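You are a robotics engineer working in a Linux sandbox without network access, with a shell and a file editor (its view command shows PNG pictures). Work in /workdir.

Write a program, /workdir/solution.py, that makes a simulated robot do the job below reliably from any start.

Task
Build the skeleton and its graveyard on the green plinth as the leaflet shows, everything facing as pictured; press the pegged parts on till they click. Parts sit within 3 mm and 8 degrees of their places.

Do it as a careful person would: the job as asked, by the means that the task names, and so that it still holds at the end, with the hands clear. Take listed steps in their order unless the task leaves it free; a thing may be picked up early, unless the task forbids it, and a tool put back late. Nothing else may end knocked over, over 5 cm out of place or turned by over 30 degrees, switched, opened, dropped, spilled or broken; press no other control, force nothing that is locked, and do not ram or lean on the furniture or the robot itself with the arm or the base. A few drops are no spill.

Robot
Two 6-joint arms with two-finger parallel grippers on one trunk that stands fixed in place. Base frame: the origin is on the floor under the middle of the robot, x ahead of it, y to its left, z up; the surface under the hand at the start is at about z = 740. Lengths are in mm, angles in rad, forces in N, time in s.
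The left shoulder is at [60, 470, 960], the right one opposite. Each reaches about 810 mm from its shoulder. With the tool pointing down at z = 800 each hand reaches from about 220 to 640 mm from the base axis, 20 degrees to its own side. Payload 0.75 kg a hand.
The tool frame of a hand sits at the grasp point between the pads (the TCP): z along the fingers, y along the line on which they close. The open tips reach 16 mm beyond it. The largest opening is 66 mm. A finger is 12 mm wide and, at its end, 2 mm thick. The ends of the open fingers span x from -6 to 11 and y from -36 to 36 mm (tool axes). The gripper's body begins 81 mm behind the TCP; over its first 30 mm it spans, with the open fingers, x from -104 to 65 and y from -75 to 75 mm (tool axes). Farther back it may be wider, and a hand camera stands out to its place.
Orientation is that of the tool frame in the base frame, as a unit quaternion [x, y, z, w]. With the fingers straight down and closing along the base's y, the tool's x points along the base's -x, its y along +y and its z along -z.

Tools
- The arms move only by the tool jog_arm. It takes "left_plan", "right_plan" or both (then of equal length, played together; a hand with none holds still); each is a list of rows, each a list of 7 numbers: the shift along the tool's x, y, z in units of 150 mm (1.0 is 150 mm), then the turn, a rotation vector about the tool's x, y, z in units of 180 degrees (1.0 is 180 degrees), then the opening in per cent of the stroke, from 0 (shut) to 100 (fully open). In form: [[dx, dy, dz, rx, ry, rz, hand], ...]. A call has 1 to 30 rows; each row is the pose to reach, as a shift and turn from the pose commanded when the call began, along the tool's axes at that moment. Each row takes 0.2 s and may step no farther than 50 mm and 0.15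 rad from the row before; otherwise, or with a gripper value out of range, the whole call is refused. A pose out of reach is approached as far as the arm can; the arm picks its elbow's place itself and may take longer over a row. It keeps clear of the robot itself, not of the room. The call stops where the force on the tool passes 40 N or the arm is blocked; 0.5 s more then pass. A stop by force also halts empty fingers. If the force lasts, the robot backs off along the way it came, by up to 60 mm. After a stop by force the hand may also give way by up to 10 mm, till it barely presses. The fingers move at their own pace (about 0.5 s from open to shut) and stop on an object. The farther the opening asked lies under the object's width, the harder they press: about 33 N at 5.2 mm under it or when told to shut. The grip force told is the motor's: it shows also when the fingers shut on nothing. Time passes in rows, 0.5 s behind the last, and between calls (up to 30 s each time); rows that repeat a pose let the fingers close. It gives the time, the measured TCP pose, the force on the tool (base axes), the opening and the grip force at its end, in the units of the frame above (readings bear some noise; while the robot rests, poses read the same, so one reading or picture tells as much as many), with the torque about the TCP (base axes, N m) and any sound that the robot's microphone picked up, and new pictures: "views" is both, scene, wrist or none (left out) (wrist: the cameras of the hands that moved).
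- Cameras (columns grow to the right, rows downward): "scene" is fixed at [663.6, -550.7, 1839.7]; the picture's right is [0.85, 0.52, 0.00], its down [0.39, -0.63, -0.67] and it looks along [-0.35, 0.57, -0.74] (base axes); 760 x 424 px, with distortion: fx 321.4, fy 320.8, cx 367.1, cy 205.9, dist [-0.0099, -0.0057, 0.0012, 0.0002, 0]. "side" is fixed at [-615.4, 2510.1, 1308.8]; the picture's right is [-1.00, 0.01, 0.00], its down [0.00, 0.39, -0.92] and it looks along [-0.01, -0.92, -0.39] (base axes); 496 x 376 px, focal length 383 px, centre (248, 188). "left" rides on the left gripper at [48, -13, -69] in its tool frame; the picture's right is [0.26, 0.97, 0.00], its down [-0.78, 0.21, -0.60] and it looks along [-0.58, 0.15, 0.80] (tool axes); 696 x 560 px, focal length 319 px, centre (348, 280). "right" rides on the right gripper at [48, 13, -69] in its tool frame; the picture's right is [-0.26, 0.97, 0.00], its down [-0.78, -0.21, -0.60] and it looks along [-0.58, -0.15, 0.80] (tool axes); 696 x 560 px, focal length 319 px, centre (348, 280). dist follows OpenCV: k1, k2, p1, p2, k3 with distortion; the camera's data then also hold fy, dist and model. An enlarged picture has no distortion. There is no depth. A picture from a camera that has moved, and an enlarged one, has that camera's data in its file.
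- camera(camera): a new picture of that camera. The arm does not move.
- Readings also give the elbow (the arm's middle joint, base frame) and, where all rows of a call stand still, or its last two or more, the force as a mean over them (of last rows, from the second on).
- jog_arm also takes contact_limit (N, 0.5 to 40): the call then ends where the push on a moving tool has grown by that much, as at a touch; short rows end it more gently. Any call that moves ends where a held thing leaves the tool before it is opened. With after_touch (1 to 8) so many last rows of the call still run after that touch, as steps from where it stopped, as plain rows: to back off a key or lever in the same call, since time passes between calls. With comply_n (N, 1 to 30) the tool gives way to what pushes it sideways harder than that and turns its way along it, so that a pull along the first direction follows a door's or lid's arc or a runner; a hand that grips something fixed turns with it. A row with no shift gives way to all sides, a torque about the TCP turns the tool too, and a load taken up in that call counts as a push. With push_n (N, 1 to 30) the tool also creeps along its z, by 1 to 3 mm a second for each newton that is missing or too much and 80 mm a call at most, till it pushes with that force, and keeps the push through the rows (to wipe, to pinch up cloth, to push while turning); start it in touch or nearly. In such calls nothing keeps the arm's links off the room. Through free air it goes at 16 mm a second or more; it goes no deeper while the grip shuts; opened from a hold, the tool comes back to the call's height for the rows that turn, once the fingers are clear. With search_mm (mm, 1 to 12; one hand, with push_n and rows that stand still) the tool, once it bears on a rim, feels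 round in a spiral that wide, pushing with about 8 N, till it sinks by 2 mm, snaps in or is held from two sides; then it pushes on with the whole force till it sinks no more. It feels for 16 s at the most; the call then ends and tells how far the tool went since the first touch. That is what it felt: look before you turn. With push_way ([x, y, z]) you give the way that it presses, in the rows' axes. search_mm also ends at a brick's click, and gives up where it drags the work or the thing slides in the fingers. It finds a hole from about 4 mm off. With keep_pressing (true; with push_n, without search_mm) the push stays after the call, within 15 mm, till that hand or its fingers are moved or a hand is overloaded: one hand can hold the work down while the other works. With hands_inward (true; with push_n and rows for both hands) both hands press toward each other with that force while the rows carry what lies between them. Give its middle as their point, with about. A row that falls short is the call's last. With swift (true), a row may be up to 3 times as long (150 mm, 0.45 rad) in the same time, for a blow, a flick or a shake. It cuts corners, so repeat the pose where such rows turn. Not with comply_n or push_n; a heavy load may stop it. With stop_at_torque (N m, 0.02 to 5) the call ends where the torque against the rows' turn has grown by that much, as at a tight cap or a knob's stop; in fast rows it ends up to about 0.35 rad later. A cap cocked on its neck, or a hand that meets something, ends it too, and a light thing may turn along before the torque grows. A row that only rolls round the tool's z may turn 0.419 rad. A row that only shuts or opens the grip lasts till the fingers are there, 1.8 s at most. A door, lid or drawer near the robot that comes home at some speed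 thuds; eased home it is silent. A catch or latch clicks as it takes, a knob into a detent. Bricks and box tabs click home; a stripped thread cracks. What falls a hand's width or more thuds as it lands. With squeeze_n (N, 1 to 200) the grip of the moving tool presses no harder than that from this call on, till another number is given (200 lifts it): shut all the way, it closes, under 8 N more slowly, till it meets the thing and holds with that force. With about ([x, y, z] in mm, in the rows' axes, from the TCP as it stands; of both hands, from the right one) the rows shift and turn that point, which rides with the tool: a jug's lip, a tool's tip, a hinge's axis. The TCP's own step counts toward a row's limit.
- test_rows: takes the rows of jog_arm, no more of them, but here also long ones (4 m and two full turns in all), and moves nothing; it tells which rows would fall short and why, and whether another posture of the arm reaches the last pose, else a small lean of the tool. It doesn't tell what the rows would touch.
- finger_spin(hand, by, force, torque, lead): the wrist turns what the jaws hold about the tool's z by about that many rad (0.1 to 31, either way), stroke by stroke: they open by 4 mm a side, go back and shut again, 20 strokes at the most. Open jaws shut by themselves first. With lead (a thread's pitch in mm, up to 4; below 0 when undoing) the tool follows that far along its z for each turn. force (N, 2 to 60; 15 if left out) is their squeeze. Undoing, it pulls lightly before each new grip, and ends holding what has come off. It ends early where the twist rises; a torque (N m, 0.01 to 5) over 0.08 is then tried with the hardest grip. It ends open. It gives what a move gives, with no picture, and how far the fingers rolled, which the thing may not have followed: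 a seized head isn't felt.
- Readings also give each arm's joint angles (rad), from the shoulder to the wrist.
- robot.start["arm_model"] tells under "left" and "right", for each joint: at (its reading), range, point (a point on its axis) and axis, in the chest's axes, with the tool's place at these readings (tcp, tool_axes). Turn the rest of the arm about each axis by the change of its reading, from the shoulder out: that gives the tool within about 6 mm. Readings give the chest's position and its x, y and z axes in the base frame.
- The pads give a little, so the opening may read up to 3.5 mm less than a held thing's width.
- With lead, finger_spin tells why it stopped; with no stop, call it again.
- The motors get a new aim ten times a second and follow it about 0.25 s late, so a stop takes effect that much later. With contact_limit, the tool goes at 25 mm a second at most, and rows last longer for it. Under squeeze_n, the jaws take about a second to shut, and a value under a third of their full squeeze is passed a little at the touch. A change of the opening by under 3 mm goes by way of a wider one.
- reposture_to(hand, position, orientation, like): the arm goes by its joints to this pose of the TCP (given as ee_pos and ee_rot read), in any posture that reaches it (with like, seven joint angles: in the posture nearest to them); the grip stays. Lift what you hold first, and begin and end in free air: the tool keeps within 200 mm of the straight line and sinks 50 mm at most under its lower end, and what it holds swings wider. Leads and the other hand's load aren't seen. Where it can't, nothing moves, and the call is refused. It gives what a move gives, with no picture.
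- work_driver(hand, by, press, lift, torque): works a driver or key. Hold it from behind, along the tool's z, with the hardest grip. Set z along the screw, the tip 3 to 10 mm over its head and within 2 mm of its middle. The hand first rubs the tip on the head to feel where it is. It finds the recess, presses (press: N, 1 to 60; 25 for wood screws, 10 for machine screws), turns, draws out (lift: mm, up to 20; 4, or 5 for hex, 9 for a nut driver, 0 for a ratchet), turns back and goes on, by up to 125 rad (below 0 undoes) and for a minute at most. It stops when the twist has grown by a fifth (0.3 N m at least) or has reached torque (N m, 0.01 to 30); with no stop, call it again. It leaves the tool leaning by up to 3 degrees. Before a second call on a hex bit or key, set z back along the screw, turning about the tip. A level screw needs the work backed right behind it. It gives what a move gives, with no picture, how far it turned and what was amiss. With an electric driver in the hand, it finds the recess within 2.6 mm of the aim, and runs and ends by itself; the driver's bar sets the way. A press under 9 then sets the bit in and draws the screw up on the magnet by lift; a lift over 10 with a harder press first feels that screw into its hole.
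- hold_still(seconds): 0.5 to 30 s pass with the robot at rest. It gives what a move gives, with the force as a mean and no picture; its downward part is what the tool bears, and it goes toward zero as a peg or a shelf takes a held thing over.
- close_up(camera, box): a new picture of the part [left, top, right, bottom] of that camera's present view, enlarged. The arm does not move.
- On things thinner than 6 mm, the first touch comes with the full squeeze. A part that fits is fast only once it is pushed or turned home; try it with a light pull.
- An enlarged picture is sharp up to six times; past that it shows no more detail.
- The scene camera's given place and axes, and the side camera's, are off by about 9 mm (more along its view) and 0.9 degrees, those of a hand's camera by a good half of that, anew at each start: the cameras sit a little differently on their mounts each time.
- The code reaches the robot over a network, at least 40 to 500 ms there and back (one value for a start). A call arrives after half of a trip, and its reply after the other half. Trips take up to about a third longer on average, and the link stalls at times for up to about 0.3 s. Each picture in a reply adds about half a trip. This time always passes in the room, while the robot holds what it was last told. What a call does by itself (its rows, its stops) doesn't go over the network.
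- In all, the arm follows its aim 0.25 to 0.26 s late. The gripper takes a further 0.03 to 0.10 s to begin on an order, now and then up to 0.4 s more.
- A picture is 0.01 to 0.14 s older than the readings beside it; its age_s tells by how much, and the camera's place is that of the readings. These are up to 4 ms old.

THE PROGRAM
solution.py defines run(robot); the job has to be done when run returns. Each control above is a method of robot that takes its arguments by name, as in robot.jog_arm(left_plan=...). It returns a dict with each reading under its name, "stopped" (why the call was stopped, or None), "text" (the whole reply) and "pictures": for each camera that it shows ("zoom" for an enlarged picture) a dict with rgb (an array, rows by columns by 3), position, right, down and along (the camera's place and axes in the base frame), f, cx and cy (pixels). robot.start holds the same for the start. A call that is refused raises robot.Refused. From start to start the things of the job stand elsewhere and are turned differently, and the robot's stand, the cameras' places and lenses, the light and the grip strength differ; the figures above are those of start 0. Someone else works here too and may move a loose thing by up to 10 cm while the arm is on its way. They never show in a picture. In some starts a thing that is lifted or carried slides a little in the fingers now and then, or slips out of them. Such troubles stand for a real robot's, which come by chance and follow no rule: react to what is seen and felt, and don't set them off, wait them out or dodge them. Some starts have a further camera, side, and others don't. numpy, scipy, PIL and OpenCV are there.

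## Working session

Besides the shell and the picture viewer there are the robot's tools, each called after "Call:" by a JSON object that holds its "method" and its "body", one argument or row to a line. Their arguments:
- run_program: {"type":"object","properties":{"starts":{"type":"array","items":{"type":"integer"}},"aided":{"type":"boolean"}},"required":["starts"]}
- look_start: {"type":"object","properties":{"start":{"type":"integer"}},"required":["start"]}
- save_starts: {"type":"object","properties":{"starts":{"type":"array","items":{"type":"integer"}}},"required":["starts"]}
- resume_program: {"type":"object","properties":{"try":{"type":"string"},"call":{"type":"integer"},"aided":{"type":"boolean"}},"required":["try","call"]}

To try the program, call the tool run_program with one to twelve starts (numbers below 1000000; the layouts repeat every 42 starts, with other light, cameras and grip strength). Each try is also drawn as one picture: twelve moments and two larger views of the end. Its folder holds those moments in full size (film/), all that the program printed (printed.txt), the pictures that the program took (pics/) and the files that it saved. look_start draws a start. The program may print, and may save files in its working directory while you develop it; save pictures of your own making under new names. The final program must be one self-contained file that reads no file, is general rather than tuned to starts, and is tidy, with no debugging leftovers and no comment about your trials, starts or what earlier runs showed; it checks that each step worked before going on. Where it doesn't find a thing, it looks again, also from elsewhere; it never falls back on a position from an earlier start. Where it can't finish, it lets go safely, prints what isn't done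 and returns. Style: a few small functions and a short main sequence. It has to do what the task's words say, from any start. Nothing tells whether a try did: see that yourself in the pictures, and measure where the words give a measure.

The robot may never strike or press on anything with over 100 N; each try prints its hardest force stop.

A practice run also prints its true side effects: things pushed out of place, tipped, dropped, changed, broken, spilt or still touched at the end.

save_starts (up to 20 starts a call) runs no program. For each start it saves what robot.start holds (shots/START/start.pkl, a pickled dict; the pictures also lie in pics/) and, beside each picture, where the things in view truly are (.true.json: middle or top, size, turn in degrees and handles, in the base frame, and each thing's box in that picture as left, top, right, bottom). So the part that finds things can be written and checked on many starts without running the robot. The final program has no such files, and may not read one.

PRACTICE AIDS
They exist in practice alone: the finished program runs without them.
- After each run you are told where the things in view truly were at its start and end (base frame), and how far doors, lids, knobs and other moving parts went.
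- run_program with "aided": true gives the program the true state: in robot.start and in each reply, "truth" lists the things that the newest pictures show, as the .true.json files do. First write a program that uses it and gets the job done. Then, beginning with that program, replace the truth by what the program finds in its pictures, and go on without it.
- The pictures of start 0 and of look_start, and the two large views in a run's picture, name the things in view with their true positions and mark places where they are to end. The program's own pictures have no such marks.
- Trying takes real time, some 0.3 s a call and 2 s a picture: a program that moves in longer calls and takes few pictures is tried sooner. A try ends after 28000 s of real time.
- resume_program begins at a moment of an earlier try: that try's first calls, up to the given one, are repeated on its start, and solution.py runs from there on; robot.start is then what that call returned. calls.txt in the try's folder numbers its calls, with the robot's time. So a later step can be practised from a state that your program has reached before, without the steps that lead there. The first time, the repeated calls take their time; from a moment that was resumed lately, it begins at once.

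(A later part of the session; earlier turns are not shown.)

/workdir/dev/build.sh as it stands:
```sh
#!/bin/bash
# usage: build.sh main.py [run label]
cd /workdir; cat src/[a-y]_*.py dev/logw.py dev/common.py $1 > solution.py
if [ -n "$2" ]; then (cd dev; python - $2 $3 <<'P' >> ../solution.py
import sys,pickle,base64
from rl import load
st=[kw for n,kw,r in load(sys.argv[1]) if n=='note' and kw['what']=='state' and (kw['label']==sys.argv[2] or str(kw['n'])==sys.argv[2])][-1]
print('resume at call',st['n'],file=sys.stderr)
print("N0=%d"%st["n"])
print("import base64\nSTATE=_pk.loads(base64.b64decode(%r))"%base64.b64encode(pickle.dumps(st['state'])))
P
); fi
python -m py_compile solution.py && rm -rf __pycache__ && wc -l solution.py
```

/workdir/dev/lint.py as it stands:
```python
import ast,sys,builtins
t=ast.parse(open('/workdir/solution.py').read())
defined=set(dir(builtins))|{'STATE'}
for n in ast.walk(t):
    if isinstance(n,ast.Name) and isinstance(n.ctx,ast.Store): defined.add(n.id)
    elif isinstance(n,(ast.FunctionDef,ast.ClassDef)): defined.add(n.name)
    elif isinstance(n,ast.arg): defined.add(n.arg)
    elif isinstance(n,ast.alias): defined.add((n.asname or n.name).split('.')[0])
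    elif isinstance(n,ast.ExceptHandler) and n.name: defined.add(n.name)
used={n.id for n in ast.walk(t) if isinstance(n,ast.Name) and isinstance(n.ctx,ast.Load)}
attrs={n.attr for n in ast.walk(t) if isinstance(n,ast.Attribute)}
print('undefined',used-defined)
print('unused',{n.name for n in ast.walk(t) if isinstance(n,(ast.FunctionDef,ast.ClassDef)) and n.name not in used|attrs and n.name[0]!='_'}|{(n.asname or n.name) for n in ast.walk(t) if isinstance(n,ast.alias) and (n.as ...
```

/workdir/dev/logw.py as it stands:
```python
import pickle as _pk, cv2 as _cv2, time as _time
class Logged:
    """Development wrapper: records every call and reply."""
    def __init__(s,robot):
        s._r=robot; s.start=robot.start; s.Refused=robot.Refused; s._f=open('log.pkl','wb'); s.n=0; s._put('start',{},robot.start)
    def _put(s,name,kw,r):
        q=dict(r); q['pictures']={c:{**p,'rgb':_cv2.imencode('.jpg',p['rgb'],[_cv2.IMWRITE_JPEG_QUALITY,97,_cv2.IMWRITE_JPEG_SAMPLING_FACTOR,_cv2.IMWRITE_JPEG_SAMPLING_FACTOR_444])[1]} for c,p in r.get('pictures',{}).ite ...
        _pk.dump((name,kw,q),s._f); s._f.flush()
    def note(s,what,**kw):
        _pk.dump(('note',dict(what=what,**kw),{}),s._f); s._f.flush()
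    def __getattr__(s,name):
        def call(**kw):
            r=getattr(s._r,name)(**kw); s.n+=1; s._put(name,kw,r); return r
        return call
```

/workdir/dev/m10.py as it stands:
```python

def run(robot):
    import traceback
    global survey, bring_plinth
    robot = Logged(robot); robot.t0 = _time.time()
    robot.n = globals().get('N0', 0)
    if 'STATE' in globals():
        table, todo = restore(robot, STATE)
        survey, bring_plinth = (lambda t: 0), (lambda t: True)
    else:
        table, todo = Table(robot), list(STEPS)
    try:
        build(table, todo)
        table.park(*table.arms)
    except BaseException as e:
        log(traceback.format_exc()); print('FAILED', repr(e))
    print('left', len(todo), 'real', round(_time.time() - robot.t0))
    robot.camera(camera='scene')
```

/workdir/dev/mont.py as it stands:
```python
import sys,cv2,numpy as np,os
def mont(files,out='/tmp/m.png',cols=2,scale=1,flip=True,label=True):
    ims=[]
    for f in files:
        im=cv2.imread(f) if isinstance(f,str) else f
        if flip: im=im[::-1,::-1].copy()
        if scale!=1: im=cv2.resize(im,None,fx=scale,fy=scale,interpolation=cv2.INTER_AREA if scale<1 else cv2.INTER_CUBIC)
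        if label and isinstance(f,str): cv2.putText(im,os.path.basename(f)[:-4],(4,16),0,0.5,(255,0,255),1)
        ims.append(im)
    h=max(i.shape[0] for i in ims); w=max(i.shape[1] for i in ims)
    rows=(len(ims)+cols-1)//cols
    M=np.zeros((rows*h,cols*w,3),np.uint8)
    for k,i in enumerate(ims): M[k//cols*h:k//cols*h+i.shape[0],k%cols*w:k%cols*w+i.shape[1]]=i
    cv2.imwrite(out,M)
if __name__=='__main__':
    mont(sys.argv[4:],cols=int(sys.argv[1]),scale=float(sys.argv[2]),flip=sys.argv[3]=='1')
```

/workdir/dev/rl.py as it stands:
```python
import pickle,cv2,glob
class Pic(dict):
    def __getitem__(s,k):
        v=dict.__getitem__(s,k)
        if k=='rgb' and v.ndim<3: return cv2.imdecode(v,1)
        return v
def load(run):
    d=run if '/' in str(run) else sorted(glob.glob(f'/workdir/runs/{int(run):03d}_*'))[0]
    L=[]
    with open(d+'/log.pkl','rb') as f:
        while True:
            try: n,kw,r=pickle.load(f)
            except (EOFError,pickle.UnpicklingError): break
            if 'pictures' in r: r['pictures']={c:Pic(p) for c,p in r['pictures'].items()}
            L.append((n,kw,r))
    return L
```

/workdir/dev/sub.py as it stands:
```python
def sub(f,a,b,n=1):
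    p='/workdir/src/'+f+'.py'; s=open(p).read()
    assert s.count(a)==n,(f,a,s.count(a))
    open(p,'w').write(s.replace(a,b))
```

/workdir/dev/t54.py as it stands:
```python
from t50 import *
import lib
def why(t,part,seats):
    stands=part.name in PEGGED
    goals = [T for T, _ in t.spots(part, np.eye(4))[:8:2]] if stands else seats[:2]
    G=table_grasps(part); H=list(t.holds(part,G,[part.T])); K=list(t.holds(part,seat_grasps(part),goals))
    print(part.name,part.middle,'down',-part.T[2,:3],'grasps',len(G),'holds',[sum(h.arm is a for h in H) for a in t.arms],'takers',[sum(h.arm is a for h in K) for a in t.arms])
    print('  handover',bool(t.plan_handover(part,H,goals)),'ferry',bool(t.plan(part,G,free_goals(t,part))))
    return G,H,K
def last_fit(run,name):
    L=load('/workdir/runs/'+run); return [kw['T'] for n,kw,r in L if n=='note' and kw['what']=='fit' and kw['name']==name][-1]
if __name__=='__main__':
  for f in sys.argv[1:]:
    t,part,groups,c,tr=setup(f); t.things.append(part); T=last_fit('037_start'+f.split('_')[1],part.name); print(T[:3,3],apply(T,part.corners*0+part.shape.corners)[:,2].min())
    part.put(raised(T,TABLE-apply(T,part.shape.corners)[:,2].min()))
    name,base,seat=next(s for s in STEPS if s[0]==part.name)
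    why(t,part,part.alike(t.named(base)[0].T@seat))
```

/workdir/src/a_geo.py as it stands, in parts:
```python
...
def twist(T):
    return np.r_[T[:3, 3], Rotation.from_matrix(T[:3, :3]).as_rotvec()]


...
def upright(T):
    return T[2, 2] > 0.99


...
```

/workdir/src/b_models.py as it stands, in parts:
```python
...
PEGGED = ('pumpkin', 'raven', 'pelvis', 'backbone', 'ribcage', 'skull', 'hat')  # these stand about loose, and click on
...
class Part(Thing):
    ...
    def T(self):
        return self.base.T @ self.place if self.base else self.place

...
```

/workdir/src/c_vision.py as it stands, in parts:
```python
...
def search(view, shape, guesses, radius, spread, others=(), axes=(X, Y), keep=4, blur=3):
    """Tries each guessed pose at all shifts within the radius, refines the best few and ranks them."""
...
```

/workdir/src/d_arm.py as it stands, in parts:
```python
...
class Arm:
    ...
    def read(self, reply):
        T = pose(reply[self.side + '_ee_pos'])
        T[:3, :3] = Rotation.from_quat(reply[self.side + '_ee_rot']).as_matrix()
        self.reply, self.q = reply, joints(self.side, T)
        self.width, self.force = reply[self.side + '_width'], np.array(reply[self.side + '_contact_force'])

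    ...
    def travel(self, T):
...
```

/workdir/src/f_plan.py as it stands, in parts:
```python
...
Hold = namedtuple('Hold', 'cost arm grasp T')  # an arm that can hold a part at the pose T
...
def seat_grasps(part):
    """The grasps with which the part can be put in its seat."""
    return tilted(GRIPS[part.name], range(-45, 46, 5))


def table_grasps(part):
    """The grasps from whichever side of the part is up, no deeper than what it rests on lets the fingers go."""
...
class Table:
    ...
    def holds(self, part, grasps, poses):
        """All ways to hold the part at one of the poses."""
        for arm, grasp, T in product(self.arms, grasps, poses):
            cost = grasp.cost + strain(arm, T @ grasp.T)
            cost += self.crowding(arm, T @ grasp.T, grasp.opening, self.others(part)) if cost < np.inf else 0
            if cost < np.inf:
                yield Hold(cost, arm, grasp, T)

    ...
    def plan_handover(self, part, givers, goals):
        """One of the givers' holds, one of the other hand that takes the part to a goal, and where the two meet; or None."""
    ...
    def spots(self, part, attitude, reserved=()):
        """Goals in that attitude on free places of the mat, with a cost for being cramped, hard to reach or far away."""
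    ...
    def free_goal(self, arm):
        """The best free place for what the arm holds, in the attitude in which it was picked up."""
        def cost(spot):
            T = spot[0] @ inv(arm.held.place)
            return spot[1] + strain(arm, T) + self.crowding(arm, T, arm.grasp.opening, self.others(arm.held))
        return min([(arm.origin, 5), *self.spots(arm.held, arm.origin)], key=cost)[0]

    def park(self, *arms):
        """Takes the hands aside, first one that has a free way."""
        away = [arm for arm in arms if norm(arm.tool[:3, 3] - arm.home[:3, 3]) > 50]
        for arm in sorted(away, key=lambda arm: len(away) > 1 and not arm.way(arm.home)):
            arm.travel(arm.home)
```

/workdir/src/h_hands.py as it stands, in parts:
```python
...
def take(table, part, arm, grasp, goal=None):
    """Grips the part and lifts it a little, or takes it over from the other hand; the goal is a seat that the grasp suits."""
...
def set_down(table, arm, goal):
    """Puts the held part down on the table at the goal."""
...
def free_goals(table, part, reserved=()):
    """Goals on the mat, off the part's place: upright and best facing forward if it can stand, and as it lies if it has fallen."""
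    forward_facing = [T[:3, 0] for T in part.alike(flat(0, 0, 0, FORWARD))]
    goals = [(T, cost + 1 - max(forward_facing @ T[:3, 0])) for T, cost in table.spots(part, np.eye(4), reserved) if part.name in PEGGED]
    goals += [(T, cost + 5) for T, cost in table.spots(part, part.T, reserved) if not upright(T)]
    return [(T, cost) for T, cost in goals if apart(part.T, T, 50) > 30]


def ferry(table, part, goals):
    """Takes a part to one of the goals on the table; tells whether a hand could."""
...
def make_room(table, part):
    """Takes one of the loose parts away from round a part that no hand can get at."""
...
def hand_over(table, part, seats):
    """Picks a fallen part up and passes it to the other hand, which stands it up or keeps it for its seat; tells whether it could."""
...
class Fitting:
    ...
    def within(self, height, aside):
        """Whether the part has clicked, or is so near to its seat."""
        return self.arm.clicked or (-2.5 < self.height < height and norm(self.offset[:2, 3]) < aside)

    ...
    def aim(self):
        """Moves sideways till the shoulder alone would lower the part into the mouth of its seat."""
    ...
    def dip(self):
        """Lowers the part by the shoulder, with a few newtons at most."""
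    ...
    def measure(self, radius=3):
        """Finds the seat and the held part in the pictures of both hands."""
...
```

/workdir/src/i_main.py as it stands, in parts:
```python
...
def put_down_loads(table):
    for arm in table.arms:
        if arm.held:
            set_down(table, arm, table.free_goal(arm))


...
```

```bash
cd /workdir/dev; cat sub.py; cat > /tmp/e.py <<'E'
from sub import sub
sub('h_hands', '''    goals = [T for T, _ in table.spots(part, np.eye(4))[:8:2]] if stands else seats[:2]
    if part.base not in table.arms:
        plan = table.plan_handover(part, table.holds(part, table_grasps(part), [part.T]), goals)
        if not plan:
            return False
        take(table, part, plan[0].arm, plan[0].grasp)
    arm = part.base
    plan = table.plan_handover(part, [Hold(0, arm, arm.grasp._replace(T=inv(part.place)), part.T)], goals)
    if not plan:
        set_down(table, arm, table.free_goal(arm))
        return False
    _, taker, meeting = plan
    arm.travel(meeting @ inv(part.place))
    take(table, part, taker.arm, taker.grasp, None if stands else taker.T)
    taker.arm.origin = taker.T
    table.park(arm)
''', '''    goals = [T for y in (200, -200) for T, _ in table.spots(part, np.eye(4), near=(330, y))[:8:2]] if stands else seats[:2]
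    table.park(*table.arms)
    if part.base in table.arms:
        givers = [Hold(0, part.base, part.base.grasp._replace(T=inv(part.place)), part.T)]
    else:
        givers = table.holds(part, table_grasps(part), [part.T])
    plan = table.plan_handover(part, givers, goals)
    if not plan:
        return False
    giver, taker, meeting = plan
    if not giver.arm.held:
        take(table, part, giver.arm, giver.grasp)
    giver.arm.travel(meeting @ inv(part.place))
    take(table, part, taker.arm, taker.grasp, None if stands else taker.T)
    taker.arm.origin = taker.T
    table.park(giver.arm)
''')
sub('f_plan', "def spots(self, part, attitude, reserved=()):", "def spots(self, part, attitude, reserved=(), near=None):")
sub('f_plan', "cost + norm(places - part.T[:2, 3], axis=1) / 150)", "cost + norm(places - (near or part.T[:2, 3]), axis=1) / 150)")
sub('i_main', '''    if not upright(part.base.origin if part.base in table.arms else part.T):
        if hand_over(table, part, seats):
            return
    else:
        put_down_loads(table)
        limit = 5 if part.name in PEGGED and part not in table.ferried else np.inf
        plan = table.plan(part, seat_grasps(part), [(T, 0) for T in seats], limit)
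        if plan:
            return take(table, part, *plan)
    if table.ferried.count(part) % 3 == 2 or not ferry(table, part, free_goals(table, part)):
        make_room(table, part)
    table.ferried.append(part)
''', '''    fallen = not upright(part.base.origin if part.base in table.arms else part.T)
    if fallen and not part.base and ferry(table, part, [goal for goal in free_goals(table, part) if upright(goal[0])], 12):
        return
    if fallen and hand_over(table, part, seats):
        return
    put_down_loads(table)
    limit = 5 if part.name in PEGGED and part not in table.ferried else np.inf
    plan = table.plan(part, [] if fallen else seat_grasps(part), [(T, 0) for T in seats], limit)
    if plan:
        return take(table, part, *plan)
    table.ferried.append(part)
    if table.ferried.count(part) % 3 == 0 or not ferry(table, part, free_goals(table, part)):
        make_room(table, part)
''')
sub('h_hands', '''def ferry(table, part, goals):
    """Takes a part to one of the goals on the table; tells whether a hand could."""
    plan = table.plan(part, table_grasps(part), goals) if goals else None''', '''def ferry(table, part, goals, limit=np.inf):
    """Takes a part to one of the goals on the table; tells whether a hand could."""
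    plan = table.plan(part, table_grasps(part), goals, limit) if goals else None''')
sub('h_hands', '''        self.measure()
        self.aim()
        self.dip()
        self.inside = self.within(self.entry - 2.2, 3)
        self.measure()
''', '''        self.measure()
        if norm(twist(self.offset)[3:]) < rad(7):
            self.aim()
            self.dip()
            self.inside = self.within(self.entry - 2.2, 3)
            self.measure()
''')
sub('f_plan', "(50, 130, 230, 310), 12.5, 6)", "(50, 130, 230, 310), 11, 6)")
E
python /tmp/e.py 2>&1 || (cp /tmp/e.py ./_e.py; python _e.py; rm _e.py); cat lib.py; grep -h "  measure" ../runs/03[457]_*/out.txt | python -c "
import sys,re
import numpy as np
r=np.array([np.array(re.search(r'measure \[([^\]]*)\]',l).group(1).split(),float) for l in sys.stdin if 'dH [' in l])
n=np.linalg.norm(r[:,3:],axis=1); print([(t,(n>t).sum()) for t in (2,3,4,5,7,10)]); print(r[n>5])"
```

```text
def sub(f,a,b,n=1):
    p='/workdir/src/'+f+'.py'; s=open(p).read()
    assert s.count(a)==n,(f,a,s.count(a))
    open(p,'w').write(s.replace(a,b))
Traceback (most recent call last):
  File "/tmp/e.py", line 1, in <module>
    from sub import sub
ModuleNotFoundError: No module named 'sub'
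import sys,pickle,json,glob,os
sys.path.insert(0,'/workdir/dev')
from rl import load
from mont import mont
for _f in sorted(glob.glob('/workdir/src/[a-x]_*.py')): exec(compile(open(_f).read(),_f,'exec'))
np.set_printoptions(precision=2,suppress=True,linewidth=220)
def log(*a): print(*[round(float(x), 2) if isinstance(x, (float, np.floating)) else x for x in a])
def draw(im,view,shape,T,col=(255,0,255),k=1,org=(0,0),others=()):
    i=outline(view,shape,T,others)[0]; d=shape.tangents[i]*shape.lengths[i,None]*.3
    for a,b in zip(view.pixel(apply(T,shape.points[i]-d))-org,view.pixel(apply(T,shape.points[i]+d))-org):
        if np.abs(np.r_[a,b]).max()<5000: cv2.line(im,tuple(np.int32(((a+.5)*k-.5)*16)),tuple(np.int32(((b+.5)*k-.5)*16)),col,1,cv2.LINE_AA,4)
    return im
def crop(view,shape,T,size=340,pad=1.25,lines=True,others=(),col=(255,0,255)):
    p=view.pixel(apply(T,shape.corners)); c=(p.min(0)+p.max(0))/2; h=max(np.ptp(p,axis=0).max()*pad/2,10); org=c-h; k=size/2/h
    im=cv2.warpAffine(view.rgb[...,::-1],np.array([[k,0,(.5-org[0])*k-.5],[0,k,(.5-org[1])*k-.5]]),(size,size),flags=cv2.INTER_CUBIC)
    return draw(im,view,shape,T,col,k,org,others) if lines else im
class Dummy:
    def __init__(s,start): s.start=start
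def replay(run):
    """Arms with the final calibration of a logged run, and its pictures as (note, side, view)."""
    Lg=load(run); cal=Calibration(); arms={s:Arm(Dummy(Lg[0][2]),s,type("T",(),dict(calibration=cal))) for s in('left','right')}
    for n,kw,r in Lg:
        if n=='note' and kw['what']=='cal': cal.x,cal.P=kw['x'],kw['P']
    out=[]; note=None
    for n,kw,r in Lg:
        if n=='note': note=kw
        elif 'left_ee_pos' in r:
            for a in arms.values(): a.read(r)
        if n in('camera','close_up') and kw['camera'] in arms:
            a=arms[kw['camera']]; v=a.view(r['pictures'].get('zoom') or r['pictures'][kw['camera']]); v.note=note; v.side=a.side; v.tool=a.tool; v.width=a.width; out.append(v); note=None
    return Lg,cal,arms,out
def ortho(views,z=TABLE,k=1.2,xr=(140,680),yr=(-640,640)):
    xs=np.arange(xr[1],xr[0],-1/k); ys=np.arange(yr[1],yr[0],-1/k)
    P=np.stack(np.broadcast_arrays(xs[:,None],ys[None],z),-1); best=np.zeros(P.shape[:2]); im=np.zeros(P.shape,np.uint8)
    for v in views:
        px=v.pixel(P); d=v.camera[:3,3]-P; q=(d[...,2]/norm(d,axis=2))*v.at(v.free,px)
        c=cv2.remap(v.rgb[...,::-1],px.astype('f'),None,cv2.INTER_LINEAR); m=q>best; im[m]=c[m]; best[m]=q[m]
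    return im
def canon(v,T,centre,half,size=400,grid_=True):
    """Re-projects the picture to look straight at the part, part's z upward (or its y, from above)."""
    c=apply(T,centre); eye=v.camera[:3,3]; z=unit(c-eye); up=T[:3,2] if abs(z@T[:3,2])<.97 else T[:3,1]
    x=unit(np.cross(z,up)); y=np.cross(z,x); C=pose(eye); C[:3,:3]=np.c_[x,y,z]; f=size/2/half*norm(c-eye)
    K=lambda f,c:np.array([[f,0,c[0]],[0,f,c[1]],[0,0,1]])
    H=K(f,(size/2-.5,)*2)@C[:3,:3].T@v.camera[:3,:3]@inv(K(v.f,v.centre))
    w=View(dict(rgb=cv2.warpPerspective(v.rgb,H,(size,size),flags=cv2.INTER_CUBIC),f=f,cx=size/2,cy=size/2),C)
    w.free=cv2.warpPerspective(v.free,H,(size,size),flags=cv2.INTER_NEAREST)
    d=-z@T[:3,:3]; w.label='az%.0f el%.0f'%(np.degrees(np.arctan2(d[1],d[0])),np.degrees(np.arcsin(d[2])))
    return w
def bgr(v,gamma=1,label=None):
    im=((v.rgb[...,::-1]/255.)**gamma*255).astype('u1').copy()
    cv2.putText(im,label or getattr(v,'label',''),(4,14),0,.45,(255,0,255),1); return im

D=np.array([1,1,1,57.3,57.3,57.3])
def state_table(run,label=None,k=-1):
    """The table as it was at a checkpoint, with a robot that allows everything."""
    L=load('/workdir/runs/'+run.replace('_','_start'))
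    st=[kw for n,kw,r in L if n=='note' and kw['what']=='state' and label in(None,kw['label'])][k]['state']
    class R(Dummy):
        def camera(s,camera): return {'pictures':{camera:s.start['pictures'][camera]}}
        def note(s,*a,**k): pass
        def test_rows(s,**k): return {'text':''}
    g=dict(globals()); exec(open('/workdir/dev/common.py').read(),g)
    t=g['restore'](R(L[0][2]),st)[0]
    for a in t.arms: a.q=a.aim(a.home); a.command=a.q+SAG
    return t
[(2, np.int64(44)), (3, np.int64(8)), (4, np.int64(6)), (5, np.int64(6)), (7, np.int64(4)), (10, np.int64(4))]
[[  1.8   0.4   1.5   4.5  -4.3  -0.2]
 [ -0.9  -0.3   9.7   4.   -5.1  -0.2]
 [ 21.6  -0.1  19.4  -0.3 -28.9   0.3]
 [ -0.8   0.5  16.5  -2.7 -25.6   1. ]
 [ 12.3  -2.7  18.6  -0.6 -22.9  -1.2]
 [ -3.8   7.7   4.2  -3.  -29.1   0.2]]
```

```bash
cd /workdir/dev; export OMP_NUM_THREADS=1; (timeout 500 python t54.py 037_29_arm 037_23_skull 037_25_pumpkin > /tmp/t54.txt 2>&1 &) ; timeout 500 python t45.py 9 15 17 19 22 23 25 31; cd ..; dev/build.sh dev/m10.py; python dev/lint.py; cat /tmp/t54.txt
```

```text
9 rib> sku> pli> [pum 18] pum> 6
15 rib> pel> pum> pli> [bac 20] bac> 8
17 sku> pli> pum> 6
19 rib> pel> pli> rav>(w11) 4
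22 rib> pel> rav> pli> pum> 6
23 rib> pel> pli> pum> 5
25 rib> pel> sku> pli> 6
31 rib> sku> bac> pli> [pel 9] pel>(w11) 9
2031 solution.py
undefined set()
unused {'true_pose', 'run'}
[405.51 -12.69 744.15] 740.0622425157148
arm [404.7   15.17 744.57] down [-0.02  1.    0.  ] grasps 77 holds [1, 0] takers [34, 20]
  handover arm left 13.29 3.22 w 7 angle 104.41 at [350. 160. 950.]
  plan arm left cost 25.84 lean 14.65 14.65 w 7 from [405.51 -12.69] goal [371.97 187.65 744.08 -80.48  49.21 -50.34]
  handover True ferry True
[417.7  -60.62 754.77] 738.7900325067072
skull [448.28 -71.29 759.31] down [-0.99 -0.03 -0.1 ] grasps 106 holds [4, 36] takers [35, 127]
  handover skull right 2.32 1.88 w 49 angle 102.95 at [440.   0. 890.]
  plan skull right cost 6.48 lean 1.88 1.88 w 49 from [417.7  -60.62] goal [ 422.54  -87.37  755.98 -107.43  -25.18 -119.88]
  handover True ferry True
[ 332.35 -225.61  762.47] 739.320084913719
pumpkin [ 338.47 -218.09  752.47] down [0.26 0.62 0.74] grasps 340 holds [0, 114] takers [0, 376]
  plan pumpkin right cost 8.75 lean 5.38 5.38 w 33 from [ 332.35 -225.61] goal [ 343.67 -221.93  763.15  -83.37 -139.58   62.14]
  handover False ferry True
```

```bash
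cd /workdir; python - <<'E'
p='dev/logw.py'; s=open(p).read()
s=s.replace("        def call(**kw):\n","        def call(**kw):\n            if _time.time()-s.t0>4500 and name!='camera': raise KeyboardInterrupt('time')\n")
open(p,'w').write(s)
E
dev/build.sh dev/m10.py; grep -h "^left" runs/035_*/printed.txt; rm -rf old/src5; cp -r src old/src5
```

```text
2032 solution.py
left 0 real 2925
left 16 real 837
left 0 real 2953
left 10 real 1478
left 0 real 2900
left 10 real 1657
left 2 real 2853
left 16 real 1638
left 0 real 3143
left 0 real 2771
left 0 real 2911
left 11 real 1828
```

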